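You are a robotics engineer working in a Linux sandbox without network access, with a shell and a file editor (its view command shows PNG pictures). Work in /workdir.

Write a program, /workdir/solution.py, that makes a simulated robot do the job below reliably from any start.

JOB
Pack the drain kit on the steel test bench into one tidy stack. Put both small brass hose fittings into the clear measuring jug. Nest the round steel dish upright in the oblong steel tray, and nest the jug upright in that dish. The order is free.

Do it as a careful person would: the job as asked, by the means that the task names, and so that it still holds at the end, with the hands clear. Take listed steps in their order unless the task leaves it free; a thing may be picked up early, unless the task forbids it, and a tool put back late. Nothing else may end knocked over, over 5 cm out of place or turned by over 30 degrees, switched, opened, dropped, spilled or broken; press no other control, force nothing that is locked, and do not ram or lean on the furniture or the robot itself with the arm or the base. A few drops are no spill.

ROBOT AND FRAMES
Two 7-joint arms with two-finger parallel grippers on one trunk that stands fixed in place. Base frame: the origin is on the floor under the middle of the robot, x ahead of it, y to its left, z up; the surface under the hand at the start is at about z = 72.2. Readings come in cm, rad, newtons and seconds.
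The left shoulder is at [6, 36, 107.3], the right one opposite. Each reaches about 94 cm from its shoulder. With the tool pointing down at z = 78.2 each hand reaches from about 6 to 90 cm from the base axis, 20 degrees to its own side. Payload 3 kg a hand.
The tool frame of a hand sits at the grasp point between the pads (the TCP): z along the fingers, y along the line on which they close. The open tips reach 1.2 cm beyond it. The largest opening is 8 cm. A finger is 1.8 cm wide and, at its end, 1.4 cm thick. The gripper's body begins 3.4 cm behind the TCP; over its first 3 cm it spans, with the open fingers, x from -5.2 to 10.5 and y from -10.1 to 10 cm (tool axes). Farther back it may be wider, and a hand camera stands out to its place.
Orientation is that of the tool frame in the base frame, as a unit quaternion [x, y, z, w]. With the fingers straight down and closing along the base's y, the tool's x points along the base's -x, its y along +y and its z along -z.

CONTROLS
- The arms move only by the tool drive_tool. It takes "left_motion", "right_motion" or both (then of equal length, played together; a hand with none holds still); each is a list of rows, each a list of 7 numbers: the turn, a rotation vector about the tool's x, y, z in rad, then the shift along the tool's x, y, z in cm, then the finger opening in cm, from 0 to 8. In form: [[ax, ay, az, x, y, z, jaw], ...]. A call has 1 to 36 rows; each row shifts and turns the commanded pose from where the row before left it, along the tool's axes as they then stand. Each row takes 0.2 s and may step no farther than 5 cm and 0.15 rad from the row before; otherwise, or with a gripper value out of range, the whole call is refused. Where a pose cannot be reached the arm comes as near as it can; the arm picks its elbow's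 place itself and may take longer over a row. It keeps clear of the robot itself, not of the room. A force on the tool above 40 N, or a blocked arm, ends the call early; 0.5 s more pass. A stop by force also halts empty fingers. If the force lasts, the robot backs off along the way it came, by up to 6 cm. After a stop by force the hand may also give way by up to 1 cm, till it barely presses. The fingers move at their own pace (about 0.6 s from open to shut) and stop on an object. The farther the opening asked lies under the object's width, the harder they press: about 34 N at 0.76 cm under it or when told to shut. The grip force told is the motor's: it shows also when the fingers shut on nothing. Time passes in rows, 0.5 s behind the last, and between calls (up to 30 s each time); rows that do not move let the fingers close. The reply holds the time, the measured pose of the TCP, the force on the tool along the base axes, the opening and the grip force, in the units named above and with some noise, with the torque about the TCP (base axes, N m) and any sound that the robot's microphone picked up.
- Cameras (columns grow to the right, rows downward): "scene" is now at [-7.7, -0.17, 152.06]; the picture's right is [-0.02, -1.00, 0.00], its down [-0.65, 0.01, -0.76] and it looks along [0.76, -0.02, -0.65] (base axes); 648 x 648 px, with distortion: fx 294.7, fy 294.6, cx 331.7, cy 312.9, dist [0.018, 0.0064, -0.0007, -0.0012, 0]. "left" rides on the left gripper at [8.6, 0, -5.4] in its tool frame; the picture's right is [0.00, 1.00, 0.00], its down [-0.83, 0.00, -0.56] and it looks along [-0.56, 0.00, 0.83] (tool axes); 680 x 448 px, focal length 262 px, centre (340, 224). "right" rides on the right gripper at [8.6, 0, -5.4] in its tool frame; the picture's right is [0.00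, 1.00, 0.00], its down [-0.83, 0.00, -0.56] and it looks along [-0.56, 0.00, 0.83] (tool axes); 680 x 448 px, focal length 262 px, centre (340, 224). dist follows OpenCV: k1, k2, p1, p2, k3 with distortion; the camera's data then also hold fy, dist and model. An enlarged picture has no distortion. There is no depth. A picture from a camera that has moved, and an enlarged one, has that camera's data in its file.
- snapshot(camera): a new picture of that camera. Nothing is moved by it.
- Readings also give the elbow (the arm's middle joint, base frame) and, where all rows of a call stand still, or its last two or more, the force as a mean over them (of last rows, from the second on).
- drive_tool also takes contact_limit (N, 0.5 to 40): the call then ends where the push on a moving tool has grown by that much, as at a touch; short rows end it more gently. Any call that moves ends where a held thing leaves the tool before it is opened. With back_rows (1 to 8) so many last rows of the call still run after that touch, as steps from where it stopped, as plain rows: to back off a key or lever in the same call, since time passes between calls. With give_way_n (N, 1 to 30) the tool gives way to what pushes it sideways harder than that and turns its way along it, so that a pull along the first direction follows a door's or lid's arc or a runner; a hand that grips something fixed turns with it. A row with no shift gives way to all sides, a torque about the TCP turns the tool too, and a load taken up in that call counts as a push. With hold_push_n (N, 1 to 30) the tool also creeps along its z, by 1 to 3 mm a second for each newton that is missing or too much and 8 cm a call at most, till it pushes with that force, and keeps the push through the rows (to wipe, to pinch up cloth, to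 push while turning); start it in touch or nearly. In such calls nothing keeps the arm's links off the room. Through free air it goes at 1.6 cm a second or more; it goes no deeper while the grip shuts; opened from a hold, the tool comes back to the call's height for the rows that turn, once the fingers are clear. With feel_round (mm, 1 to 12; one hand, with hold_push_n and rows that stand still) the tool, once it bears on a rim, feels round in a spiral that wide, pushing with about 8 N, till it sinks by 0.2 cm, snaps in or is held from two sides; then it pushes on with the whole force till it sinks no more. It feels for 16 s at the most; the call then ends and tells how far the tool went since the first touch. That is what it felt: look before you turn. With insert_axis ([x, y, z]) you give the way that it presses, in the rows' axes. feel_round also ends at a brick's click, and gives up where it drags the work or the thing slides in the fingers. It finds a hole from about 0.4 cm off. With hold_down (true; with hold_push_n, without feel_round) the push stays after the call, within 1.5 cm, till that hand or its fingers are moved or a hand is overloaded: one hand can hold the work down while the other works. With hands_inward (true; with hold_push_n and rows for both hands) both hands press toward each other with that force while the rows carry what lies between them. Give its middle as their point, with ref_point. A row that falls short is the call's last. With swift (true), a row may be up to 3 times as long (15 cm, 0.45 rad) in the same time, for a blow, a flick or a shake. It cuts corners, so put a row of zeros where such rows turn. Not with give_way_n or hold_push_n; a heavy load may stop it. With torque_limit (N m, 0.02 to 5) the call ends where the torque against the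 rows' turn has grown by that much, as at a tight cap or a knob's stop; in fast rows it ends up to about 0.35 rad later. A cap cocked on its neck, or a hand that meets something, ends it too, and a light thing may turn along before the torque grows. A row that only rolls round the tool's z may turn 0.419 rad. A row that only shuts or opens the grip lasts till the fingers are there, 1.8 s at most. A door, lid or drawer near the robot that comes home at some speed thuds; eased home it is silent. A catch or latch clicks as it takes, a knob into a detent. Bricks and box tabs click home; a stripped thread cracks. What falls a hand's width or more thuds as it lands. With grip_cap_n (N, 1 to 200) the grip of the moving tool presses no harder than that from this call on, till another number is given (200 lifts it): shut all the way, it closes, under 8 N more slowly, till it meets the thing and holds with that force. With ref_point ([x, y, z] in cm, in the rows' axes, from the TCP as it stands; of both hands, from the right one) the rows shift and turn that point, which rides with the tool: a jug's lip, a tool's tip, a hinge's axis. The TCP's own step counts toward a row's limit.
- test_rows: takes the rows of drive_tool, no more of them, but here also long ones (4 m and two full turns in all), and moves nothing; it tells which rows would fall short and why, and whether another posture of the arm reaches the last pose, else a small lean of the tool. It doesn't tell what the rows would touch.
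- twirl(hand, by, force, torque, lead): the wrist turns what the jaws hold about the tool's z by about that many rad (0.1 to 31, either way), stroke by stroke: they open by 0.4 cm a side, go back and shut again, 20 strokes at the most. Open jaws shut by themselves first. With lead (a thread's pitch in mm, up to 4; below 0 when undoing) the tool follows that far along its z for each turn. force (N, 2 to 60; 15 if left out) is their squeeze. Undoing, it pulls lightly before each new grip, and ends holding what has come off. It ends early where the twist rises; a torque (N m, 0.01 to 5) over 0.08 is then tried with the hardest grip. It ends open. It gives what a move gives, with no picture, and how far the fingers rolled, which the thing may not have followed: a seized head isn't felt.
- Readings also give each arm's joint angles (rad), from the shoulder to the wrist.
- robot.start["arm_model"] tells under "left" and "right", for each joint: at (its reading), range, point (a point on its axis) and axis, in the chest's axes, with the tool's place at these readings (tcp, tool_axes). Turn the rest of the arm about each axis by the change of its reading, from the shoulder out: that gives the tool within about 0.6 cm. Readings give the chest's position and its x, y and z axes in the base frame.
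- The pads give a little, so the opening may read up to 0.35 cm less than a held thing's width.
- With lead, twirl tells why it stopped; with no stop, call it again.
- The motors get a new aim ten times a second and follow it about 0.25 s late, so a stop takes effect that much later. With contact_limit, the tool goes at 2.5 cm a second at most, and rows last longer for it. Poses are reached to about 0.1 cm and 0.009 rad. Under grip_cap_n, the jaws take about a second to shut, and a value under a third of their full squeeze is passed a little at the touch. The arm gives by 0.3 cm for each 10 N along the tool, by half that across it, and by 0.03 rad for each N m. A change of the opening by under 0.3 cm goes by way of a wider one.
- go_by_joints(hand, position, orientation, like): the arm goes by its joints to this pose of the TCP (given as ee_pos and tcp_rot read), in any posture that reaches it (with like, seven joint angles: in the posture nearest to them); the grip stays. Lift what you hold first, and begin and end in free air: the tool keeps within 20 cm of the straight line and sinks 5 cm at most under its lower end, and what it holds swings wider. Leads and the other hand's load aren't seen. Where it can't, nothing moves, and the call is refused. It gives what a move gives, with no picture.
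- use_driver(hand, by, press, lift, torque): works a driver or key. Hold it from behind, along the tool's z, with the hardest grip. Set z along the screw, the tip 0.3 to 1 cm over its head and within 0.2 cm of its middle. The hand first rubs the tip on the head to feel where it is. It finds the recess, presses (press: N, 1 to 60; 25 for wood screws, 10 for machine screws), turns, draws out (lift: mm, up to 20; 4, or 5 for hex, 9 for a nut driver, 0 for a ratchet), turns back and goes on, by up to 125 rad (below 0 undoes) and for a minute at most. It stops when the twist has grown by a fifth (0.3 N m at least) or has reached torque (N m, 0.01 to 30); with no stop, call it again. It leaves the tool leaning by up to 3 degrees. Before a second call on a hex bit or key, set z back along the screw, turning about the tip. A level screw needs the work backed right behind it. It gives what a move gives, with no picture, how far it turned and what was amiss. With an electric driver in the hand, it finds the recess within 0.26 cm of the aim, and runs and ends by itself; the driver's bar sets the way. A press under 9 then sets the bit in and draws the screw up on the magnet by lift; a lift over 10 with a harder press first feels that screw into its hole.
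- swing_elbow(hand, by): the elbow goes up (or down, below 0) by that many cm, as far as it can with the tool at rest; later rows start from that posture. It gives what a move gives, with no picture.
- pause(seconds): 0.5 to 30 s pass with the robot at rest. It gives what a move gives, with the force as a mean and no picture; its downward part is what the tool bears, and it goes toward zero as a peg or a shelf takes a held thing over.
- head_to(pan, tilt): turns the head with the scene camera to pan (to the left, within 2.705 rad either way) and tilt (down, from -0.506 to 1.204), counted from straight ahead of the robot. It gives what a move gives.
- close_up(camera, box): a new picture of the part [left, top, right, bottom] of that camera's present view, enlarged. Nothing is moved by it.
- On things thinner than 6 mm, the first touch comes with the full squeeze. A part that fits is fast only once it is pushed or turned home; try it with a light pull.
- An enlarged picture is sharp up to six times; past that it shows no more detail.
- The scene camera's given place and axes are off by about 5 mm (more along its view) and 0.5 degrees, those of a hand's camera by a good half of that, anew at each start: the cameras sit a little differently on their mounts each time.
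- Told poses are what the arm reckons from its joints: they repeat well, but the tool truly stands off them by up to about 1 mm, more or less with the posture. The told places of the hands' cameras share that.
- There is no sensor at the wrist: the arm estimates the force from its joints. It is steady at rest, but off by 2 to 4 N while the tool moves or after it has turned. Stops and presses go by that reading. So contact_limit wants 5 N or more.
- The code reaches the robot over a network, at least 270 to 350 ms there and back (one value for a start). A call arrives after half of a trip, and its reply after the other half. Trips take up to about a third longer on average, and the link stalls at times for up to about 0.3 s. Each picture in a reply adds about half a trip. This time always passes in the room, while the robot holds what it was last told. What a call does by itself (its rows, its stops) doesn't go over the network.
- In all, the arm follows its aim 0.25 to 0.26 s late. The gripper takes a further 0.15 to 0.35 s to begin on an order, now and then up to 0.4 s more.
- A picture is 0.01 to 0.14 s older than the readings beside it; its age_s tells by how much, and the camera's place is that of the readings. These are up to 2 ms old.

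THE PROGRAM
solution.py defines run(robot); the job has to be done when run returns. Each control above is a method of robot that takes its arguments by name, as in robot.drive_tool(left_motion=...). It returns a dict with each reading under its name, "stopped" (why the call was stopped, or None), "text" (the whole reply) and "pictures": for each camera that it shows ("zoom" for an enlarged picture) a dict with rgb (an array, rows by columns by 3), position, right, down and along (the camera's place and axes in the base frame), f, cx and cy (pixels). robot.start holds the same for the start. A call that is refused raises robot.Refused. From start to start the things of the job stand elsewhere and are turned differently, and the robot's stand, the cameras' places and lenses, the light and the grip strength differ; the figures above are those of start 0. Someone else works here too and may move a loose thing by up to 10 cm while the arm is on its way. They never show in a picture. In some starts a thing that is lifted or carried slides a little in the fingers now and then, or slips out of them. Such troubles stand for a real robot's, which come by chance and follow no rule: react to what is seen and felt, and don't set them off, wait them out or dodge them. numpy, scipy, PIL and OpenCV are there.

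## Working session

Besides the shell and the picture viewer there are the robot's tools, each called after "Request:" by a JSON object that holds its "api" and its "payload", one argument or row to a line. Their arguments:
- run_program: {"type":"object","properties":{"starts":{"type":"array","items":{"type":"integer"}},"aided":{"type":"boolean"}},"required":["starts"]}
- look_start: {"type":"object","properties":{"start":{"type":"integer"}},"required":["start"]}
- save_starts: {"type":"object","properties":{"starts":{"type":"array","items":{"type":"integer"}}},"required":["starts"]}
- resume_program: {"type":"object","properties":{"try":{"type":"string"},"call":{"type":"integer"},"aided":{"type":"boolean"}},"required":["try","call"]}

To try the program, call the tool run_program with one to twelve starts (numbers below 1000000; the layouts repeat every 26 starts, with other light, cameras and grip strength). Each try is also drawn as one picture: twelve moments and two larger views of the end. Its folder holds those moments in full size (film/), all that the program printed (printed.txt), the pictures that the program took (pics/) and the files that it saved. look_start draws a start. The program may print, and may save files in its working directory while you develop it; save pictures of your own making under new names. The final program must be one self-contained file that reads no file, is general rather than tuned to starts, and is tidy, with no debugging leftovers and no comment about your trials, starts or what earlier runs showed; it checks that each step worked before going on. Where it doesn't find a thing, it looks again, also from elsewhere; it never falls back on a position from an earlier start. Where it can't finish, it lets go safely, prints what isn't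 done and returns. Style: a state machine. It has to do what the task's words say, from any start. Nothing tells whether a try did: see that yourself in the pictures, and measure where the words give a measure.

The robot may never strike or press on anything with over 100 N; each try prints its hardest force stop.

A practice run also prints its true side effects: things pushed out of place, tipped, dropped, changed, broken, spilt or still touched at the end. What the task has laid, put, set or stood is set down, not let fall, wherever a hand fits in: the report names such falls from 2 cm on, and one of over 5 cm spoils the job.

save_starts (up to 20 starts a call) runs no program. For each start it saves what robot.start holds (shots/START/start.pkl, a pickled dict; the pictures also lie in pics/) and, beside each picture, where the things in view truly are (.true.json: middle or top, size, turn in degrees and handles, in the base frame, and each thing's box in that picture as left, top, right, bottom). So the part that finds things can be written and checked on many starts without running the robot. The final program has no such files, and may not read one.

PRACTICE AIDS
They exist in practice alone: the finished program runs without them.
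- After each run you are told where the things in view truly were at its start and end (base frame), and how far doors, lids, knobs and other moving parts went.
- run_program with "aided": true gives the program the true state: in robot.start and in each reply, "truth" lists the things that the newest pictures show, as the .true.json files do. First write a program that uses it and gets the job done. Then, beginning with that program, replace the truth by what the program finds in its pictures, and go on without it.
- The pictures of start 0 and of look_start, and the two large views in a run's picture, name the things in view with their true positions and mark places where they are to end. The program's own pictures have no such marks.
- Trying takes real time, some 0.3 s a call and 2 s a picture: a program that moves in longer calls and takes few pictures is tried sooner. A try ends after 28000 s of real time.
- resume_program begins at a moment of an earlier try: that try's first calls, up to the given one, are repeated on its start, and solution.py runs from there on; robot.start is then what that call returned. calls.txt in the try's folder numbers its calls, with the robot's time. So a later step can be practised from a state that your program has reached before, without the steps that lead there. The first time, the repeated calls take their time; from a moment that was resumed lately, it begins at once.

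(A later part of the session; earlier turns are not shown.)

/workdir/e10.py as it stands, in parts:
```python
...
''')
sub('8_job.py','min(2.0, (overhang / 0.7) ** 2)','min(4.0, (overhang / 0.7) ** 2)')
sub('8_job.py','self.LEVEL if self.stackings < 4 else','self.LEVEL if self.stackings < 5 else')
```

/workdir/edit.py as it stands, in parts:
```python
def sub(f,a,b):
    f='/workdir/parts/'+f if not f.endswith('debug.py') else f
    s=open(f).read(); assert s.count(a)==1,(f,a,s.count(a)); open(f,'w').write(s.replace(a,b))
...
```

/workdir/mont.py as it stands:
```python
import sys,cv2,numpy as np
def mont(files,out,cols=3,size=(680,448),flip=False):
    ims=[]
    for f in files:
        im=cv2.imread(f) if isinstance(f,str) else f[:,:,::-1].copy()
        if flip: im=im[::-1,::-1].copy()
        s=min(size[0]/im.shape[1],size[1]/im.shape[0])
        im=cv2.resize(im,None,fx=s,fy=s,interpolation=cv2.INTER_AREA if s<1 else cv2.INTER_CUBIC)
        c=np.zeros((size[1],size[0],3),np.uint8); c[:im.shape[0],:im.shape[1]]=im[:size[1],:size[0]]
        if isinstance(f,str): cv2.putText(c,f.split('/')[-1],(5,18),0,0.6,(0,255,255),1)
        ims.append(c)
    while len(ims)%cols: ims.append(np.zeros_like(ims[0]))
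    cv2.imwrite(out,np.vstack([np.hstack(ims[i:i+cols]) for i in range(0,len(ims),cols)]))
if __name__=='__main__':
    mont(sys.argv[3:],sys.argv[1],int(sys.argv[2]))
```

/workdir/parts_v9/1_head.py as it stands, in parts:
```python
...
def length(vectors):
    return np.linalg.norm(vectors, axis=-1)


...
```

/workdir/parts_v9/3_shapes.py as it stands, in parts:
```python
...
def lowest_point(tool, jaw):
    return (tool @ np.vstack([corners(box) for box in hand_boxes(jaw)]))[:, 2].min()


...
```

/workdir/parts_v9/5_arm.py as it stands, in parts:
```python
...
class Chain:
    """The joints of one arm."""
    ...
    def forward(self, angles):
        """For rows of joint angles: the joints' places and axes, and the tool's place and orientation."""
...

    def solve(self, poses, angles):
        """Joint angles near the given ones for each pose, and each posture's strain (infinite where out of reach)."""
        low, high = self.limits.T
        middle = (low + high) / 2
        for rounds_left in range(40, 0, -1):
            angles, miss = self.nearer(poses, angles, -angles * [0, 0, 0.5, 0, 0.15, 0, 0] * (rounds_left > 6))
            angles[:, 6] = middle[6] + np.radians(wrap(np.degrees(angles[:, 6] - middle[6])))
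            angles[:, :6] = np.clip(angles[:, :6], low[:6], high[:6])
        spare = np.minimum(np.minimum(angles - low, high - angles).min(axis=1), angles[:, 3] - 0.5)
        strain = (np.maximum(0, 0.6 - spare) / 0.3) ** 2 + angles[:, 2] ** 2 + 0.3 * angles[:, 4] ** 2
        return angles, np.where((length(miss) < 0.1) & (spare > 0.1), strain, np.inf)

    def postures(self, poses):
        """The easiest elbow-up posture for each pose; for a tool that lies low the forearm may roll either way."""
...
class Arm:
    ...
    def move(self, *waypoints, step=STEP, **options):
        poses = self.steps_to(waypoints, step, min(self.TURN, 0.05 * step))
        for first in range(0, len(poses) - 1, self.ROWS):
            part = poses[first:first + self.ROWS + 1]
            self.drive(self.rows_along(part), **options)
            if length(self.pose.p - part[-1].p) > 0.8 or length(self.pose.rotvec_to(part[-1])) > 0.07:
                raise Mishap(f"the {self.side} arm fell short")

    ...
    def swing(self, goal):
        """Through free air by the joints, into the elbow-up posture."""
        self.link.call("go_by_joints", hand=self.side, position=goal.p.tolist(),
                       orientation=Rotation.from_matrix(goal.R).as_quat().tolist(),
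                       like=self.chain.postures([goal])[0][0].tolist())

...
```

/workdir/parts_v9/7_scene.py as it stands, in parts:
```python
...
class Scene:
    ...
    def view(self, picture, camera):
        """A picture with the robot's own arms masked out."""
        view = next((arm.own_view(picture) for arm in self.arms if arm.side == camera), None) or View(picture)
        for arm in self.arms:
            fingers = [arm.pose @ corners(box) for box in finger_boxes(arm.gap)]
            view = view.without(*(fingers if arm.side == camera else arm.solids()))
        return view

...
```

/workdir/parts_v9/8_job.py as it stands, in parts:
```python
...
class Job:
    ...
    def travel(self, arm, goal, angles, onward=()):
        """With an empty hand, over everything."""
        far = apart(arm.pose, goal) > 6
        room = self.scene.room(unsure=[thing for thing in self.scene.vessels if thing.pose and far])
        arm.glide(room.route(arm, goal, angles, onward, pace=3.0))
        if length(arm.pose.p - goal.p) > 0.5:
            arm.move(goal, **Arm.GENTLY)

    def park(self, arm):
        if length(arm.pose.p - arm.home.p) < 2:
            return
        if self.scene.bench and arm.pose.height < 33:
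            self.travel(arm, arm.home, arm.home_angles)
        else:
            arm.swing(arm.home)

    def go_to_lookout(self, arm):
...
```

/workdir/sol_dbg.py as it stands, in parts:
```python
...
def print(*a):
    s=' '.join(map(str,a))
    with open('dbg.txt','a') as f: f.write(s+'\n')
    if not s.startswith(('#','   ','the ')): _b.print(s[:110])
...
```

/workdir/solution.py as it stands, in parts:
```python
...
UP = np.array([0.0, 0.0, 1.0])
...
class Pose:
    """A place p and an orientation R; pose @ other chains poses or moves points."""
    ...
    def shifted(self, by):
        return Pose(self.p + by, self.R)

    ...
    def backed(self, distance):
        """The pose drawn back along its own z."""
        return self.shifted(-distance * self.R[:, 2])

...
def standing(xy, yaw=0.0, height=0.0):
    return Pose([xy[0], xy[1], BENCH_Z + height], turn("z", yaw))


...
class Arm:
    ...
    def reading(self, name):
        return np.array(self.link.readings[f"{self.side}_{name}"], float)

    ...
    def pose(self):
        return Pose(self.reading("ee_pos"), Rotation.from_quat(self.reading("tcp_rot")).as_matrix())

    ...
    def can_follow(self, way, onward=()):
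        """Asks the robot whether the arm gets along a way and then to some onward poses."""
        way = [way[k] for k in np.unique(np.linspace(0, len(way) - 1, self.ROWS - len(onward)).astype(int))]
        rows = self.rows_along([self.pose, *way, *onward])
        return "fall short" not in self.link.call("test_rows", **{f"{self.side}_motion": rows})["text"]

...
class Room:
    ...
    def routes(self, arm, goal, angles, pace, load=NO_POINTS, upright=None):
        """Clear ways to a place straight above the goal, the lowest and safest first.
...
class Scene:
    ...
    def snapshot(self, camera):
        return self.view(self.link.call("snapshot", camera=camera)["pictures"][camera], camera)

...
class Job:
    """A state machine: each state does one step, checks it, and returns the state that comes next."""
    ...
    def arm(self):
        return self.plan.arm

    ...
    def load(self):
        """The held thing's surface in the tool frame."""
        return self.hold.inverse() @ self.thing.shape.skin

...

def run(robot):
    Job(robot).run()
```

View /workdir/runs/055_start130/film.png

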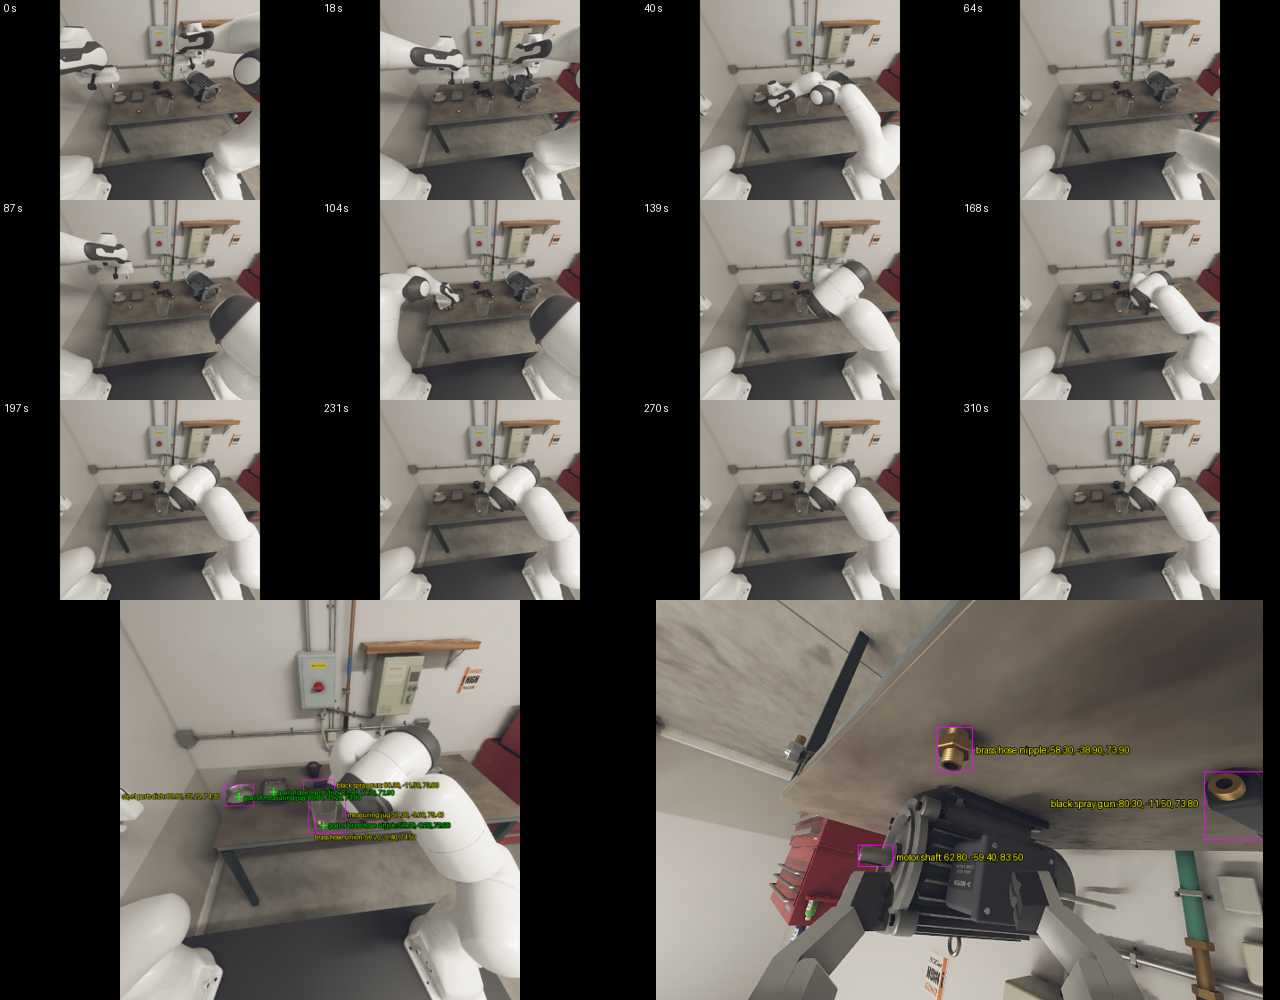

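```bash
cd /workdir && awk '{print $1,$2,$4}' runs/055_start130/calls.txt | sed -n 55,135p | tr '\n' ';'; echo; ls runs/055_start130 runs/055_start130/film; ls runs/055_start130/pics | grep png | tr '\n' ' '; echo; sed -n 140,400p parts/5_arm.py; cat parts/6_room.py
```

```text
55 120.4 drive_tool;56 123.2 drive_tool;57 123.6 snapshot;58 126.3 test_rows;59 132.0 drive_tool;60 133.3 swing_elbow;61 133.7 test_rows;62 139.4 drive_tool;63 140.9 swing_elbow;64 142.3 drive_tool;65 142.7 snapshot;66 143.2 close_up;67 151.0 drive_tool;68 151.3 snapshot;69 155.5 drive_tool;70 157.6 drive_tool;71 159.4 test_rows;72 163.6 drive_tool;73 164.7 drive_tool;74 166.3 drive_tool;75 167.9 drive_tool;76 169.5 drive_tool;77 171.1 drive_tool;78 172.7 drive_tool;79 174.3 drive_tool;80 175.9 drive_tool;81 177.5 drive_tool;82 179.1 drive_tool;83 180.6 drive_tool;84 183.4 drive_tool;85 183.7 snapshot;86 184.2 close_up;87 187.3 test_rows;88 187.6 test_rows;89 187.9 test_rows;90 188.2 test_rows;91 188.6 test_rows;92 188.9 test_rows;93 189.2 test_rows;94 189.5 test_rows;95 189.8 test_rows;96 190.1 test_rows;97 190.5 test_rows;98 190.8 test_rows;99 191.2 test_rows;100 191.5 test_rows;101 191.8 test_rows;102 192.1 test_rows;103 192.4 test_rows;104 192.7 test_rows;105 194.1 drive_tool;106 195.2 drive_tool;107 195.5 test_rows;108 195.8 test_rows;109 196.1 test_rows;110 196.4 test_rows;111 196.8 test_rows;112 197.1 test_rows;113 197.4 test_rows;114 197.7 test_rows;115 198.0 test_rows;116 198.3 test_rows;117 198.7 test_rows;118 199.0 test_rows;119 199.3 test_rows;120 199.6 test_rows;121 199.9 test_rows;122 200.3 test_rows;123 200.6 test_rows;124 200.9 test_rows;125 201.2 test_rows;126 201.6 test_rows;127 201.9 test_rows;128 202.2 test_rows;129 202.5 test_rows;130 202.8 test_rows;131 203.1 test_rows;132 203.4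 test_rows;133 203.8 test_rows;134 204.1 test_rows;135 204.4 test_rows;
runs/055_start130:
calls.txt
film
film.png
pics
printed.txt
solution.py

runs/055_start130/film:
00_0s.png
01_18s.png
02_40s.png
03_64s.png
04_87s.png
05_104s.png
06_139s.png
07_168s.png
08_197s.png
09_231s.png
10_270s.png
11_310s.png
000_left.png 000_right.png 000_scene.png 007_left.png 008_right.png 009_zoom.png 010_zoom.png 011_zoom.png 019_right.png 020_zoom.png 023_right.png 024_zoom.png 044_left.png 045_right.png 046_zoom.png 048_zoom.png 049_zoom.png 056_left.png 057_zoom.png 060_left.png 061_zoom.png 069_zoom.png 074_left.png 084_right.png 085_zoom.png 088_right.png 108_right.png 109_zoom.png 
        """The arm as it stands, as convex solids."""
        joints = self.chain.forward(self.angles[None])[0][0]
        ball = np.vstack([ring(7.5 * np.cos(a), 7.5 * np.sin(a), 8) for a in (-1.1, -0.4, 0.4, 1.1)])
        return ([self.pose @ corners(box) for box in hand_boxes(self.gap)]
                + [np.vstack([a + ball, b + ball]) for a, b in zip(joints[1:], joints[2:])])

    def drive(self, rows, **options):
        motion = {f"{self.side}_motion": np.array(rows, float).tolist()}
        stopped = self.link.call("drive_tool", **motion, **options)["stopped"]
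        if stopped:
            raise Mishap(f"the {self.side} arm stopped: {stopped}")

    def steps_to(self, waypoints, step, turn):
        """Poses from the present one straight on to each waypoint, at most step cm and turn rad apart."""
        poses = [self.pose]
        for goal in waypoints:
            here = poses[-1]
            count = int(max(length(goal.p - here.p) / step, length(here.rotvec_to(goal)) / turn)) + 1
            poses += [here.blend(goal, (k + 1) / count) for k in range(count)]
        return poses

    def rows_along(self, poses):
        return np.array([[*here.rotvec_to(there) @ here.R, *(there.p - here.p) @ here.R, self.jaw]
                         for here, there in zip(poses, poses[1:])]).tolist()

    def can_follow(self, way, onward=()):
        """Asks the robot whether the arm gets along a way and then to some onward poses."""
        way = [way[k] for k in np.unique(np.linspace(0, len(way) - 1, self.ROWS - len(onward)).astype(int))]
        rows = self.rows_along([self.pose, *way, *onward])
        return "fall short" not in self.link.call("test_rows", **{f"{self.side}_motion": rows})["text"]

    def move(self, *waypoints, step=STEP, **options):
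        poses = self.steps_to(waypoints, step, min(self.TURN, 0.05 * step))
        for first in range(0, len(poses) - 1, self.ROWS):
            part = poses[first:first + self.ROWS + 1]
            self.drive(self.rows_along(part), **options)
            if length(self.pose.p - part[-1].p) > 0.8 or length(self.pose.rotvec_to(part[-1])) > 0.07:
                raise Mishap(f"the {self.side} arm fell short")

    def glide(self, way, **options):
        """Along a long way. The elbow drifts to the side on it, so it is raised again before it strays far."""
        while way:
            strays = self.chain.sways(self.angles, way) > self.SWAY
            count = max(3, strays.argmax()) if strays.any() else len(way)
            self.move(*way[:count], **options)
            way = way[count:]
            if self.chain.sways(self.angles, [self.pose])[0] > self.SWAY / 2:
                self.link.call("swing_elbow", hand=self.side, by=30)

    def swing(self, goal):
        """Through free air by the joints, into the elbow-up posture."""
        self.link.call("go_by_joints", hand=self.side, position=goal.p.tolist(),
                       orientation=Rotation.from_matrix(goal.R).as_quat().tolist(),
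                       like=self.chain.postures([goal])[0][0].tolist())

    def set_jaw(self, opening):
        self.jaw = min(8.0, opening)
        self.drive([[0, 0, 0, 0, 0, 0, self.jaw]])

    def touch_down(self, depth, relief):
        """Sinks by small steps until the hand bears relief newtons less; tells whether it did within that depth."""
        still, borne = [0, 0, 0, 0, 0, 0, self.jaw], []
        for _ in range(int(depth / 0.12)):
            self.drive([[0, 0, 0, *(-0.12 * UP @ self.pose.R), self.jaw], still, still, still])
            borne.append(self.reading("mean force")[2])
            if borne[-1] > np.median(borne[-6:]) + relief:
                return True
        return False


# ---------------------------------------------------------------- planning

@dataclass(eq=False)
class Thing:
    name: str
    shape: Shape
    pose: Pose = None

    @property
    def skin(self):
        return self.pose @ self.shape.skin

    @property
    def seat(self):
        return Pose(self.pose @ [0, 0, self.shape.seat], turn("z", self.pose.yaw))


@dataclass
class Plan(Grip):
    """A grip with the arm that makes it, the pose from which it goes in, and the joint angles there."""
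    arm: Arm
    hover: Pose
    angles: np.ndarray

    @property
    def sweep(self):
        """Places that the tool and the forearm pass on the way in."""
        forearm = self.arm.chain.forearm(self.angles[None])[0]
        return [self.tool, *map(Pose, forearm), *map(Pose, forearm + self.tool.p - self.hover.p)]


def hand_clearance(grip, points):
    """The least distance from some points to all the space that the hand takes on its way in along its z."""
    boxes = hand_boxes(grip.jaw)
    boxes[:, 0, 2] -= 25
    local = grip.tool.inverse() @ points
    local = local[(np.abs(local[:, :2]) < 13).all(axis=1) & (local[:, 2] < 4)]
    outside = np.maximum(boxes[:, None, 0] - local, local - boxes[:, None, 1])
    return length(np.maximum(outside, 0)).min(initial=2.5)


class Room:
    """The space over the bench, for a hand that has to go right up to some things and to keep away from the others."""
    MARGIN, HEADROOM, ROUND_SHOULDER = 3, 2.0, 35.0
    LOW, CELLS = np.array([-40, -160]), (220, 320)
    HAND = np.vstack([filled(box, 2.5) for box in hand_boxes(6.0)])

    def __init__(self, bench, arms, clutter, near=(), others=(), unsure=()):
        """Routes give the unsure things a wide berth: they may have been moved since they were seen."""
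        self.bench = bench
        self.robot = {arm: KDTree(np.vstack([arm.column, other.column, other.parked]))
                      for arm, other in itertools.permutations(arms)}
        self.near = np.vstack([NO_POINTS, *(thing.skin for thing in near)])
        tall = clutter[:, 2] > BENCH_Z + 3.5
        solid = np.vstack([bench @ BENCH.skin, clutter[~tall], *(thing.skin for thing in others)])
        self.vague = clutter[tall]
        self.firm = np.vstack([solid, bench @ BENCH.walls])
        self.tree, self.ground = KDTree(self.firm), KDTree(np.vstack([self.firm, self.vague])[:, :2])
        berths = [Pose(thing.pose.p) @ ring(radius, thing.shape.height)
                  for thing in unsure for radius in np.arange(2, thing.shape.reach + 8, 3)]
        points = np.vstack([solid, self.vague, self.near, *berths])
        tops = np.full(self.CELLS, BENCH_Z + 1)
        np.maximum.at(tops, self.cell(points), points[:, 2])
        span = np.arange(-self.MARGIN, self.MARGIN + 1)
        self.tops = ndimage.grey_dilation(tops, footprint=np.hypot(span, span[:, None]) <= self.MARGIN)

    def cell(self, points):
        return tuple(np.clip(np.round(points[:, :2] - self.LOW).astype(int), 0, np.subtract(self.CELLS, 1)).T)

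    def inward(self, points):
        """How far points lie from the bench's front edge, or from its end if that is nearer."""
        x, y, _ = (self.bench.inverse() @ points).T
        return np.minimum(x, BENCH.half_width - abs(y))

    def lift_needed(self, points):
        return max(0.0, (self.tops[self.cell(points)] + self.HEADROOM - points[:, 2]).max())

    def drawn_back(self, tool, at_least):
        """The tool drawn back along its z until no part of the hand is under or close beside anything."""
        return next((pose for pose in map(tool.backed, range(at_least, 30))
                     if self.lift_needed(pose @ self.HAND) < self.HEADROOM), tool.backed(30))

    def hover(self, tool):
        """Where the hand looks at the work before it goes in; a hand that lies low has less room behind it."""
        return self.drawn_back(tool, 14 if tool.tilt > 140 else 8)

    def crowding(self, grip, load):
        gap = hand_clearance(grip, self.firm)
        if len(load):
            gap = min(gap, self.tree.query(grip.tool @ load)[0].min() - 0.5)
        if gap < 0.35 or lowest_point(grip.tool, grip.jaw) < BENCH_Z + 0.3 or hand_clearance(grip, self.near) < 0.25:
            return np.inf
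        return 2 * (2.5 - gap) ** 2 + 25 * max(0, 1.3 - gap) ** 2 + max(0, 2 - hand_clearance(grip, self.vague)) ** 2

    def cheapest(self, arm, grips, load=NO_POINTS, bound=np.inf):
        """The least awkward of some grips that the arm can make; load holds points in the tool frame."""
        grips = sorted((grip for grip in grips if length(grip.tool.p - arm.chain.shoulder) < 96),
                       key=lambda grip: grip.cost)
        best = None
        for first in range(0, len(grips), 72):
            batch = [replace(grip, cost=grip.cost + self.crowding(grip, load))
                     for grip in grips[first:first + 72] if grip.cost < bound]
            batch = [grip for grip in batch if grip.cost < bound]
            if not batch:
                continue
            hovers = [self.hover(grip.tool) for grip in batch]
            down, strain_down = arm.chain.postures([grip.tool for grip in batch])
            up, strain_up = arm.chain.solve(hovers, down)
            forearm_gap = self.tree.query(np.hstack([arm.chain.forearm(down), arm.chain.forearm(up)]))[0].min(axis=1)
            robot_gap = self.robot[arm].query([hover @ self.HAND[::7] for hover in hovers])[0].min(axis=1)
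            costs = ([grip.cost for grip in batch] + np.maximum(strain_down, strain_up)
                     + (np.maximum(0, 12 - forearm_gap) / 2) ** 2 + (np.maximum(0, 17 - robot_gap) / 2.5) ** 2)
            costs[(forearm_gap < 8) | (robot_gap < 11) | (np.abs(up - down).max(axis=1) > 1.3)] = np.inf
            k = costs.argmin()
            if costs[k] < bound:
                best, bound = Plan(batch[k].tool, batch[k].jaw, costs[k], arm, hovers[k], up[k]), costs[k]
        return best

    def slides(self, grip, load):
        """The short ways that the hand can take with its load just over the bench, each with a cost; easiest first."""
        tightest, least = min(40, max(6, self.crowding(grip, load)) + 4), min(4, self.inward(grip.tool.p)) - 0.3
        queue, seen = [(0.0, (0, 0), [grip.tool])], {(0, 0)}
        while queue:
            cost, (x, y), way = heapq.heappop(queue)
            yield cost, way
            for cell in set(itertools.product((x - 1, x, x + 1), (y - 1, y, y + 1))) - seen:
                seen.add(cell)
                tool = grip.tool.shifted(self.bench.R @ [1.4 * cell[0], 1.4 * cell[1], min(1.0, 0.5 * len(way))])
                crowding, inward = self.crowding(replace(grip, tool=tool), load), self.inward(tool.p)
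                if crowding < tightest and inward > least and len(way) < 19:
                    toll = 0.04 + 0.01 * crowding + 0.1 * np.exp(-inward / 4)
                    heapq.heappush(queue, (cost + toll * apart(tool, way[-1]), cell, [*way, tool]))

    def fall_risk(self, places):
        """Of a load on a way: it grows with the height, near the edge, and over other things."""
        danger = 2 * np.exp(-self.inward(places) / 4) + (self.ground.query(places[:, :2])[0] < 2)
        return (danger * (places[:, 2] - BENCH_Z) / 18)[1:] @ length(np.diff(places, axis=0))

    def routes(self, arm, goal, angles, pace, load=NO_POINTS, upright=None):
        """Clear ways to a place straight above the goal, the lowest and safest first.

        The joints end near the given angles. In the tool frame, load holds points and upright a pose that stays level.
        """
        start, now, body = arm.pose, arm.angles, np.vstack([self.HAND, load])
        angles = arm.chain.solve([goal], angles[None])[0][0]
        shares = np.linspace(0, 1, 3 + int(max(length(goal.p - start.p), 20 * np.abs(angles - now).max()) / pace))
        postures = now + np.outer(shares, angles - now)
        _, _, tips, frames = arm.chain.forward(postures)
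        wrists = (arm.chain.forearm(postures)[:, 4:, None] + ring(3, -5, 4)).reshape(len(shares), -1, 3) - tips[:, None]
        frames = [Pose(R=R) for R in frames]
        if upright:
            frames = [(frame @ upright).levelled() @ upright.inverse() for frame in frames]
        spans = np.minimum(np.linspace(apart(start, arm.base), apart(goal, arm.base), len(shares)), self.ROUND_SHOULDER)
        routes = []
        for bulge in lattice((0, -8, 4, 8, 13, 18), (0, -10, 10), [0]) @ self.bench.R.T:
            places = np.linspace(start.p, goal.p, len(shares)) + np.outer(np.sin(np.pi * shares), bulge)
            outward = (places - arm.base.p) * [1, 1, 0]
            places += outward * np.maximum(0, spans / length(outward) - 1)[:, None]
            poses = [start, *(Pose(place, frame.R) for place, frame in zip(places[1:-1], frames[1:-1])), goal]
            z = ndimage.maximum_filter1d([pose.p[2] + self.lift_needed(np.vstack([pose @ body, pose.p + wrist]))
                                          for pose, wrist in zip(poses, wrists)], 3)
            z = np.minimum(np.maximum.accumulate(z), np.maximum.accumulate(z[::-1])[::-1])
            poses = [pose.shifted((level - pose.p[2]) * UP) for pose, level in zip(poses, z)]
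            depth = (self.bench.inverse() @ places)[:, 0]
            if depth.max() < max(depth[0], depth[-1], 30) + 1:
                risk = self.fall_risk(np.array([pose @ load.mean(axis=0) for pose in poses])) if len(load) else 0
                routes.append((z.max() + 0.5 * length(bulge) + risk, poses))
        return [poses for _, poses in sorted(routes, key=lambda entry: entry[0])]

    def route(self, arm, goal, angles, onward=(), **details):
        """The first of these ways along which the arm gets to the goal and to some onward poses."""
        for poses in self.routes(arm, goal, angles, **details):
            if arm.can_follow(poses, [goal, *onward]):
                return poses
        raise Mishap(f"the {arm.side} arm finds no way there")

    def free_spots(self, radius):
        """Places on the bench with room around them for a thing of that radius."""
        spots = self.bench @ lattice(np.arange(max(6, radius), 35, 2.5),
                                     np.arange(-40, BENCH.half_width - 10, 2.5), [0])
        return spots[self.ground.query(spots[:, :2])[0] > radius + 2.5]
```

```bash
cd /workdir && cat > mkprobe.py <<'EOF'
import pickle, numpy as np, json, sys
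def build(body, base=None):
    import glob
    s=pickle.load(open('/workdir/shots/17/start.pkl','rb'))
    am=json.loads(json.dumps(s['arm_model'],default=lambda o:np.asarray(o).tolist()))
    src=open(base).read() if base else ''.join(open(f).read() for f in sorted(glob.glob('/workdir/parts/[0-9]*.py')))
    src+=f'''
np.set_printoptions(precision=2,suppress=True,linewidth=200)
def _job(robot):
    pics={{c: robot.snapshot(camera=c)["pictures"][c] for c in ("scene","left","right")}}
    r=robot.pause(seconds=0.5)
    robot.start={{"arm_model": {am!r}, **robot.start, **r, "pictures": pics}}
    Arm.find_mount_error=lambda self: Pose()
    return Job(robot)
'''+body
    open('/workdir/solution.py','w').write(src)
EOF
python - <<'EOF'
from mkprobe import build
build('''
def run(robot):
    job=_job(robot); sc=job.scene; arm=job.arms[1]
    sc.bench=standing((65,-58.8))@Pose([-14.1,24.8,0])
    sc.tray.pose=standing((83.9,17.3),89); sc.dish.pose=standing((80.8,35.2)); sc.jug.pose=standing((57.1,-8.2),-82)
    print(arm.angles, arm.pose.p, arm.pose.tilt, arm.reading("elbow"), arm.reading("tcp_rot")); print(arm.chain.limits.T); print(arm.home_angles)
    import pickle; pickle.dump({k:v for k,v in job.link.readings.items() if k!="pictures"},open("state.pkl","wb"))
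    call=job.link.call
    def c(control,**a):
        r=call(control,**a)
        if control=="test_rows": print(r["text"][:700].replace("\\n"," | "))
        return r
    job.link.call=c
    room=sc.room(unsure=sc.vessels)
    for poses in room.routes(arm,arm.home,arm.home_angles,pace=3.0)[:3]:
        print(len(poses), poses[0].p, poses[1].p, poses[len(poses)//2].p); arm.can_follow(poses,[arm.home])
    arm.can_follow([arm.pose.shifted(k*2*UP) for k in range(1,12)])
    arm.can_follow([arm.pose.backed(k*2) for k in range(1,8)])
''')
EOF
```

```text
(no output)
```

Request:
{"api": "resume_program", "payload": {
  "try": "055_start130",
  "call": 86
}}

```text
start 130: the program ran to its end; ended at 189 s after 9 calls; force stops 0; side effects: none; picture: runs/056_start130/film.png
truly, at the start (base frame, cm): brass hose nipple middle [58.5, -46.9, 73.9], turned -159.0 degrees; jug top [57.0, -8.8, 72.6], turned -86.0 degrees; brass hose union middle [60.6, 14.2, 73.7], turned 102.0 degrees; steel parts dish middle [80.8, 35.2, 74.3], turned 6.0 degrees; drip tray top [83.9, 17.3, 72.6], turned 89.0 degrees; measuring jug middle [57.1, -10.3, 79.4], turned -86.0 degrees; parts dish top [80.8, 35.2, 73.6], turned 6.0 degrees; motor shaft middle [62.8, -59.4, 83.5], turned to 0.0 degrees (shut 0.0, open 360.0)
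truly, at the end (base frame, cm): brass hose nipple middle [58.3, -38.9, 73.9], turned -164.0 degrees; jug top [57.1, -8.2, 72.6], turned -82.0 degrees; brass hose union middle [56.2, -5.4, 74.5], turned -82.0 degrees; steel parts dish middle [80.8, 35.2, 74.3], turned 6.0 degrees; drip tray top [83.9, 17.3, 72.6], turned 89.0 degrees; measuring jug middle [57.3, -9.6, 79.4], turned -82.0 degrees; parts dish top [80.8, 35.2, 73.6], turned 6.0 degrees; motor shaft middle [62.8, -59.4, 83.5], turned to 0.0 degrees (shut 0.0, open 360.0); black spray gun middle [80.3, -11.5, 73.8], turned -80.0 degrees
truly, parts that move: motor shaft turns from 0 (shut) to 360 (open) degrees: 0 at the start, 0 to 0 on the way, 0 at the end; drive isolator turns from 0 (shut) to 90 (open) degrees: 0 at the start, 0 to 0 on the way, 0 at the end
[-2.14 -0.71  2.48  1.98  2.71 -0.57 -1.54] [ 53.88 -31.22  86.42] 143.29476920864698 [ 24.01 -17.19 127.01] [ 0.35  0.88 -0.19  0.25]
[[-2.86 -1.73 -2.86  0.1  -2.86 -0.58 -3.65]
 [ 2.86  1.73  2.86  3.04  2.86  3.12  2.08]]
[-1.08 -0.86 -0.    2.68 -0.    1.32 -1.08]
21 [ 53.88 -31.22  91.09] [ 52.19 -32.76  91.09] [ 39.12 -47.36 100.49]
right hand would fall short: row 1, 9, 11, 12, 13, 14, 15, 16, 17, 18, 19, 20, 21 (row 1: joint 5, 6 at its end (1 is at the shoulder); short by 2.4 cm and 0.017 rad; another posture of the arm reaches the last pose)
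21 [ 53.88 -31.22  91.09] [ 52.81 -32.76  91.09] [ 40.94 -46.61 100.49]
right hand would fall short: row 1, 17, 18, 19, 20, 21 (row 1: joint 5, 6 at its end (1 is at the shoulder); short by 2.4 cm and 0.017 rad; another posture of the arm reaches the last pose)
21 [ 53.88 -31.22  91.09] [ 50.93 -32.76  91.09] [ 37.77 -50.7  100.49]
right hand would fall short: row 1, 8, 9, 10, 11, 12, 13, 14, 15, 16, 17, 18, 19, 20, 21 (row 1: joint 5, 6 at its end (1 is at the shoulder); short by 2.4 cm and 0.017 rad; another posture of the arm reaches the last pose)
right hand would fall short: row 2, 3, 4, 5, 6, 7, 8, 9, 10, 11 (row 2: joint 5, 6 at its end (1 is at the shoulder); short by 2.0 cm and 0.0 rad; another posture of the arm reaches the last pose)
right hand would fall short: row 2, 3, 4, 5, 6, 7 (row 2: joint 5, 6 at its end (1 is at the shoulder); short by 2.1 cm and 0.017 rad; another posture of the arm reaches the last pose)
```

```bash
cd /workdir && cp runs/056_start130/state.pkl stuck130.pkl; cat > solution.py <<'EOF'
def run(robot):
    s=robot.start
    print({k:s.get(k) for k in("right_joint angles","right_ee_pos","right_tcp_rot","right_elbow")}, s.get("text","")[-200:])
EOF
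```

```text
(no output)
```

Request:
{"api": "resume_program", "payload": {
  "try": "055_start130",
  "call": 60
}}

```text
start 130: the program ran to its end; ended at 133 s after 0 calls; force stops 0; side effects: none; picture: runs/057_start130/film.png
truly, at the start (base frame, cm): brass hose nipple middle [58.5, -46.9, 73.9], turned -159.0 degrees; jug top [57.0, -8.8, 72.6], turned -86.0 degrees; brass hose union middle [60.6, 14.2, 73.7], turned 102.0 degrees; steel parts dish middle [80.8, 35.2, 74.3], turned 6.0 degrees; drip tray top [83.9, 17.3, 72.6], turned 89.0 degrees; measuring jug middle [57.1, -10.3, 79.4], turned -86.0 degrees; parts dish top [80.8, 35.2, 73.6], turned 6.0 degrees; motor shaft middle [62.8, -59.4, 83.5], turned to 0.0 degrees (shut 0.0, open 360.0)
truly, at the end (base frame, cm): brass hose nipple middle [58.5, -46.9, 73.9], turned -159.0 degrees; jug top [57.0, -8.8, 72.6], turned -86.0 degrees; brass hose union middle [56.2, -5.9, 74.5], turned -68.0 degrees; steel parts dish middle [80.8, 35.2, 74.3], turned 6.0 degrees; drip tray top [83.9, 17.3, 72.6], turned 89.0 degrees; measuring jug middle [57.1, -10.2, 79.4], turned -86.0 degrees; parts dish top [80.8, 35.2, 73.6], turned 6.0 degrees
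truly, parts that move: motor shaft turns from 0 (shut) to 360 (open) degrees: 0 at the start, 0 to 0 on the way, 0 at the end; drive isolator turns from 0 (shut) to 90 (open) degrees: 0 at the start, 0 to 0 on the way, 0 at the end
{'right_joint angles': [-1.038, -0.857, -0.031, 2.677, -0.024, 1.323, -1.054], 'right_ee_pos': [19.98, -62.06, 111.96], 'right_tcp_rot': [-0.001, 1.0, 0.001, 0.0], 'right_elbow': [-3.59, -20.2, 134.21]} 7, -0.024, 1.323, -1.054]
right_elbow: [-3.59, -20.2, 134.21]
chest position: [0.01, -0.02, 107.3]
chest axes: [[1.0, 0.0, 0.0], [0.0, 1.0, 0.0002], [0.0, -0.0002, 1.0]]
head pan, tilt: [-0.12, 0.733]
```

Request:
{"api": "resume_program", "payload": {
  "try": "055_start130",
  "call": 62
}}

```text
start 130: the program ran to its end; ended at 140 s after 0 calls; force stops 0; side effects: none; picture: runs/058_start130/film.png
truly, at the start (base frame, cm): brass hose nipple middle [58.5, -46.9, 73.9], turned -159.0 degrees; jug top [57.0, -8.8, 72.6], turned -86.0 degrees; brass hose union middle [60.6, 14.2, 73.7], turned 102.0 degrees; steel parts dish middle [80.8, 35.2, 74.3], turned 6.0 degrees; drip tray top [83.9, 17.3, 72.6], turned 89.0 degrees; measuring jug middle [57.1, -10.3, 79.4], turned -86.0 degrees; parts dish top [80.8, 35.2, 73.6], turned 6.0 degrees; motor shaft middle [62.8, -59.4, 83.5], turned to 0.0 degrees (shut 0.0, open 360.0)
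truly, at the end (base frame, cm): brass hose nipple middle [58.5, -46.9, 73.9], turned -159.0 degrees; jug top [57.0, -8.8, 72.6], turned -86.0 degrees; brass hose union middle [56.2, -5.9, 74.5], turned -68.0 degrees; steel parts dish middle [80.8, 35.2, 74.3], turned 6.0 degrees; drip tray top [83.9, 17.3, 72.6], turned 89.0 degrees; measuring jug middle [57.1, -10.2, 79.4], turned -86.0 degrees; parts dish top [80.8, 35.2, 73.6], turned 6.0 degrees; motor shaft middle [62.8, -59.4, 83.5], turned to 0.0 degrees (shut 0.0, open 360.0); black spray gun middle [80.3, -11.5, 73.8], turned -80.0 degrees
truly, parts that move: motor shaft turns from 0 (shut) to 360 (open) degrees: 0 at the start, 0 to 0 on the way, 0 at the end
{'right_joint angles': [-1.763, -0.695, 1.922, 2.539, 1.759, 0.246, -0.819], 'right_ee_pos': [52.41, -43.63, 87.79], 'right_tcp_rot': [0.253, 0.933, -0.069, 0.248], 'right_elbow': [17.88, -15.51, 129.81]} ts allow a turn about the tool's z of: [4.363, -2.967]
chest position: [-0.0, -0.03, 107.3]
chest axes: [[1.0, 0.0, 0.0001], [0.0, 1.0, 0.0002], [-0.0001, -0.0002, 1.0]]
head pan, tilt: [-0.12, 0.733]
```

Request:
{"api": "resume_program", "payload": {
  "try": "055_start130",
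  "call": 63
}}

```text
start 130: the program ran to its end; ended at 141 s after 0 calls; force stops 0; side effects: none; picture: runs/059_start130/film.png
truly, at the start (base frame, cm): brass hose nipple middle [58.5, -46.9, 73.9], turned -159.0 degrees; jug top [57.0, -8.8, 72.6], turned -86.0 degrees; brass hose union middle [60.6, 14.2, 73.7], turned 102.0 degrees; steel parts dish middle [80.8, 35.2, 74.3], turned 6.0 degrees; drip tray top [83.9, 17.3, 72.6], turned 89.0 degrees; measuring jug middle [57.1, -10.3, 79.4], turned -86.0 degrees; parts dish top [80.8, 35.2, 73.6], turned 6.0 degrees; motor shaft middle [62.8, -59.4, 83.5], turned to 0.0 degrees (shut 0.0, open 360.0)
truly, at the end (base frame, cm): brass hose nipple middle [58.5, -46.9, 73.9], turned -159.0 degrees; jug top [57.0, -8.8, 72.6], turned -86.0 degrees; brass hose union middle [56.2, -5.9, 74.5], turned -68.0 degrees; steel parts dish middle [80.8, 35.2, 74.3], turned 6.0 degrees; drip tray top [83.9, 17.3, 72.6], turned 89.0 degrees; measuring jug middle [57.1, -10.2, 79.4], turned -86.0 degrees; parts dish top [80.8, 35.2, 73.6], turned 6.0 degrees; motor shaft middle [62.8, -59.4, 83.5], turned to 0.0 degrees (shut 0.0, open 360.0); black spray gun middle [80.3, -11.5, 73.8], turned -80.0 degrees
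truly, parts that move: motor shaft turns from 0 (shut) to 360 (open) degrees: 0 at the start, 0 to 0 on the way, 0 at the end
{'right_joint angles': [-2.101, -0.405, 2.25, 2.478, 1.845, -0.051, -1.077], 'right_ee_pos': [52.42, -43.59, 87.85], 'right_tcp_rot': [0.251, 0.933, -0.068, 0.25], 'right_elbow': [20.18, -24.41, 134.31]}  out of reach, approached as far as the arm can: row 1
chest position: [0.02, -0.03, 107.3]
chest axes: [[1.0, 0.0, -0.0001], [0.0, 1.0, 0.0003], [0.0001, -0.0003, 1.0]]
head pan, tilt: [-0.12, 0.733]
```

Request:
{"api": "resume_program", "payload": {
  "try": "055_start130",
  "call": 64
}}

```text
start 130: the program ran to its end; ended at 143 s after 0 calls; force stops 0; side effects: none; picture: runs/060_start130/film.png
truly, at the start (base frame, cm): brass hose nipple middle [58.5, -46.9, 73.9], turned -159.0 degrees; jug top [57.0, -8.8, 72.6], turned -86.0 degrees; brass hose union middle [60.6, 14.2, 73.7], turned 102.0 degrees; steel parts dish middle [80.8, 35.2, 74.3], turned 6.0 degrees; drip tray top [83.9, 17.3, 72.6], turned 89.0 degrees; measuring jug middle [57.1, -10.3, 79.4], turned -86.0 degrees; parts dish top [80.8, 35.2, 73.6], turned 6.0 degrees; motor shaft middle [62.8, -59.4, 83.5], turned to 0.0 degrees (shut 0.0, open 360.0)
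truly, at the end (base frame, cm): brass hose nipple middle [58.5, -46.9, 73.9], turned -159.0 degrees; jug top [57.0, -8.8, 72.6], turned -86.0 degrees; brass hose union middle [56.2, -5.9, 74.5], turned -68.0 degrees; steel parts dish middle [80.8, 35.2, 74.3], turned 6.0 degrees; drip tray top [83.9, 17.3, 72.6], turned 89.0 degrees; measuring jug middle [57.1, -10.2, 79.4], turned -86.0 degrees; parts dish top [80.8, 35.2, 73.6], turned 6.0 degrees; motor shaft middle [62.8, -59.4, 83.5], turned to 0.0 degrees (shut 0.0, open 360.0); black spray gun middle [80.3, -11.5, 73.8], turned -80.0 degrees
truly, parts that move: motor shaft turns from 0 (shut) to 360 (open) degrees: 0 at the start, 0 to 0 on the way, 0 at the end
{'right_joint angles': [-2.072, -0.494, 2.218, 2.454, 1.957, 0.016, -1.141], 'right_ee_pos': [52.48, -43.5, 86.35], 'right_tcp_rot': [0.251, 0.933, -0.068, 0.25], 'right_elbow': [21.08, -22.21, 132.81]} ight joints allow a turn about the tool's z of: [4.189, -2.967]
chest position: [-0.0, 0.0, 107.3]
chest axes: [[1.0, 0.0, 0.0001], [0.0, 1.0, 0.0], [-0.0001, 0.0, 1.0]]
head pan, tilt: [-0.12, 0.733]
```

```bash
cd /workdir && cp final_053.py solution.py; sed -n 1,64p runs/055_start130/calls.txt | awk '{print $1,$2,$4}' | tr '\n' ';'
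```

```text
1 3.2 go_by_joints;2 6.1 go_by_joints;3 9.4 go_by_joints;4 12.1 go_by_joints;5 12.4 snapshot;6 12.9 snapshot;7 14.6 close_up;8 16.1 close_up;9 17.7 close_up;10 25.4 go_by_joints;11 25.8 test_rows;12 31.1 drive_tool;13 32.6 drive_tool;14 33.0 snapshot;15 33.5 close_up;16 40.4 drive_tool;17 40.7 snapshot;18 41.3 close_up;19 45.6 drive_tool;20 47.7 drive_tool;21 49.5 drive_tool;22 50.1 test_rows;23 52.6 drive_tool;24 53.6 drive_tool;25 55.2 drive_tool;26 56.6 drive_tool;27 57.0 test_rows;28 63.9 drive_tool;29 65.1 swing_elbow;30 66.3 drive_tool;31 67.6 swing_elbow;32 70.5 go_by_joints;33 73.3 go_by_joints;34 73.6 snapshot;35 74.1 snapshot;36 76.2 close_up;37 77.8 close_up;38 79.6 close_up;39 86.8 go_by_joints;40 87.1 test_rows;41 90.4 drive_tool;42 92.2 drive_tool;43 92.5 snapshot;44 93.0 close_up;45 99.0 drive_tool;46 99.3 snapshot;47 99.9 close_up;48 104.4 drive_tool;49 106.3 drive_tool;50 107.9 drive_tool;51 108.5 test_rows;52 114.6 drive_tool;53 114.9 close_up;54 119.0 drive_tool;55 120.4 drive_tool;56 123.2 drive_tool;57 123.6 snapshot;58 126.3 test_rows;59 132.0 drive_tool;60 133.3 swing_elbow;61 133.7 test_rows;62 139.4 drive_tool;63 140.9 swing_elbow;64 142.3 drive_tool;
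```

```bash
cd /workdir && cat > t84.py <<'EOF'
from dev import *
r=pickle.load(open('stuck130.pkl','rb')); ch=Chain(r,'right')
Q=lambda p,q:Pose(p,Rotation.from_quat(q).as_matrix())
for p,q in [([52.48,-43.5,86.35],[0.251,0.933,-0.068,0.25]),(r['right_ee_pos'],r['right_tcp_rot'])]:
    a,s=ch.postures([Q(p,q)]); print(a,s, ch.forward(a)[0][0][[3,5]])
a=np.array(r['right_joint angles']); low,high=ch.limits.T
for k in range(16):
    wish=0.04*((a<low+0.4)*1.0-(a>high-0.4))
    j,ax,p,R=ch.forward(a[None]); print(a,p[0],f"{Pose(p[0],R[0]).tilt:.0f}",j[0][3])
    E=np.cross(ax[0],p[0]-j[0]).T
    a=a+wish+np.linalg.pinv(E)@(2*UP-E@wish)
EOF
python t84.py; grep -c TWIST runs/050_*/dbg.txt; grep TWIST runs/05*/dbg.txt runs/04*/dbg.txt | awk -F: '{print $1}' | sort | uniq -c | sort -rn | head
```

```text
[[ 0.35  0.27 -0.24  2.66  0.89 -0.32 -0.26]] [1.63] [[ 21.79 -32.31 135.65]
 [ 38.29 -32.64 100.01]]
[[ 0.26  0.19 -0.06  2.47 -1.22  0.63  2.03]] [inf] [[ 19.75 -32.81 136.75]
 [ 44.42 -28.01 106.57]]
[-2.14 -0.71  2.48  1.98  2.71 -0.57 -1.54] [ 53.89 -31.2   86.4 ] 143 [ 23.96 -17.17 127.03]
[-2.1  -0.67  2.45  2.    2.67 -0.58 -1.54] [ 53.84 -31.22  88.35] 142 [ 22.93 -17.5  128.22]
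[-2.08 -0.61  2.44  2.03  2.64 -0.59 -1.54] [ 53.81 -31.25  90.31] 142 [ 22.05 -18.21 129.49]
[-2.06 -0.56  2.42  2.04  2.6  -0.61 -1.54] [ 53.77 -31.29  92.26] 142 [ 21.17 -19.03 130.72]
[-2.04 -0.51  2.4   2.06  2.56 -0.63 -1.54] [ 53.74 -31.32  94.22] 141 [ 20.28 -19.94 131.89]
[-2.01 -0.46  2.39  2.08  2.52 -0.65 -1.54] [ 53.71 -31.36  96.17] 141 [ 19.41 -20.96 133.  ]
[-1.99 -0.4   2.37  2.09  2.48 -0.67 -1.54] [ 53.69 -31.41  98.13] 140 [ 18.55 -22.08 134.04]
[-1.97 -0.35  2.35  2.1   2.45 -0.7  -1.54] [ 53.66 -31.45 100.08] 140 [ 17.72 -23.29 135.  ]
[-1.96 -0.29  2.33  2.09  2.44 -0.72 -1.54] [ 53.62 -31.51 102.04] 140 [ 16.98 -24.76 135.92]
[-1.94 -0.23  2.32  2.08  2.44 -0.75 -1.54] [ 53.58 -31.58 103.99] 141 [ 16.27 -26.29 136.74]
[-1.93 -0.18  2.3   2.07  2.44 -0.78 -1.54] [ 53.55 -31.65 105.96] 142 [ 15.58 -27.87 137.44]
[-1.92 -0.12  2.29  2.06  2.43 -0.81 -1.54] [ 53.51 -31.72 107.93] 142 [ 14.93 -29.47 138.02]
[-1.91 -0.06  2.29  2.04  2.43 -0.83 -1.54] [ 53.47 -31.79 109.91] 143 [ 14.32 -31.09 138.49]
[-1.9  -0.01  2.29  2.02  2.43 -0.86 -1.54] [ 53.44 -31.87 111.9 ] 143 [ 13.73 -32.68 138.85]
[-1.9   0.05  2.29  2.    2.43 -0.89 -1.54] [ 53.4  -31.94 113.89] 143 [ 13.16 -34.24 139.11]
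[-1.9   0.1   2.3   1.97  2.43 -0.91 -1.54] [ 53.36 -32.02 115.9 ] 143 [ 12.6  -35.75 139.28]
runs/050_start105/dbg.txt:0
runs/050_start107/dbg.txt:0
runs/050_start110/dbg.txt:0
runs/050_start111/dbg.txt:0
runs/050_start112/dbg.txt:0
runs/050_start63/dbg.txt:0
runs/050_start65/dbg.txt:0
runs/050_start67/dbg.txt:0
      6 runs/040_start94/dbg.txt
```

```bash
cd /workdir && python - <<'EOF'
from edit import *
sub('5_arm.py','''    def solve(self, poses, angles):
''','''    def rising(self, angles, lift):
        """Tool poses on a way straight up on which the shoulder and the elbow work, and all joints ease off their ends."""
        low, high = self.limits.T
        start, poses = self.forward(angles[None])[2][0], []
        for level in np.arange(1, lift + 2):
            angles = angles + np.clip(np.clip(angles, low + 0.3, high - 0.3) - angles, -0.02, 0.02)
            joints, axes, p, R = (part[0] for part in self.forward(angles[None]))
            angles[:4] += np.linalg.pinv(np.cross(axes, p - joints)[:4].T, 0.05) @ (start + level * UP - p)
            poses.append(Pose(p, R))
        return poses[2::2]

    def solve(self, poses, angles):
'''.replace('on which the shoulder and the elbow work, and all joints ease off their ends','for which the wrist need not bend; all joints ease off their ends'))
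sub('8_job.py','''        if length(arm.pose.p - arm.home.p) < 2:
            return
        if self.scene.bench and arm.pose.height < 33:
            self.travel(arm, arm.home, arm.home_angles)
        else:
            arm.swing(arm.home)
''','''        """An arm that is too twisted to follow any route rises as it can, and unwinds by its joints in free air."""
        if length(arm.pose.p - arm.home.p) < 2:
            return
        if self.scene.bench and arm.pose.height < 33:
            try:
                return self.travel(arm, arm.home, arm.home_angles)
            except Mishap:
                arm.move(*arm.chain.rising(arm.angles, 42 - arm.pose.height), **Arm.GENTLY)
        arm.swing(arm.home)
''')
EOF
cat > t85.py <<'EOF'
from dev import *
r=pickle.load(open('stuck130.pkl','rb')); ch=Chain(r,'right')
a=np.array(r['right_joint angles'])
for P in ch.rising(a,28): print(P.p, f"{P.tilt:.0f}", f"{lowest_point(P,4.2):.1f}")
EOF
python t85.py; python - <<'EOF'
from mkprobe import build
build('''
def run(robot):
    job=_job(robot); sc=job.scene; arm=job.arms[1]
    sc.overview=sc.view(robot.start["pictures"]["scene"],"scene")
    sc.bench=standing((65,-58.8))@Pose([-14.1,24.8,0])
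    sc.tray.pose=standing((83.9,17.3),89); sc.dish.pose=standing((80.8,35.2)); sc.jug.pose=standing((57.1,-8.2),-82)
    job.packed=1; arm.jaw=arm.gap
    call=job.link.call
    def c(control,**a):
        try: r=call(control,**a)
        except Mishap as m: print(control,m); raise
        if control in("drive_tool","go_by_joints","swing_elbow"): print(control,round(r["t"]),arm.angles,arm.pose.p,arm.reading("elbow"),r["stopped"])
        return r
    job.link.call=c
    for k in range(2):
        try: job.park(arm)
        except Mishap as m: print(m)
''')
EOF
```

```text
[ 54.43 -31.16  88.37] 144 86.1
[ 54.42 -31.14  90.38] 145 88.2
[ 54.41 -31.11  92.39] 146 90.5
[ 54.19 -30.93  94.23] 147 92.3
[ 54.2  -30.92  96.28] 147 94.0
[ 54.21 -30.92  98.35] 145 95.7
[ 54.13 -31.   100.42] 143 97.4
[ 53.88 -31.22 102.41] 140 98.7
[ 53.88 -31.22 104.42] 138 100.1
[ 53.88 -31.22 106.42] 135 101.5
[ 53.88 -31.22 108.41] 132 102.9
[ 53.88 -31.22 110.41] 129 104.4
[ 53.88 -31.22 112.41] 126 106.0
[ 53.88 -31.22 114.41] 123 107.6
```

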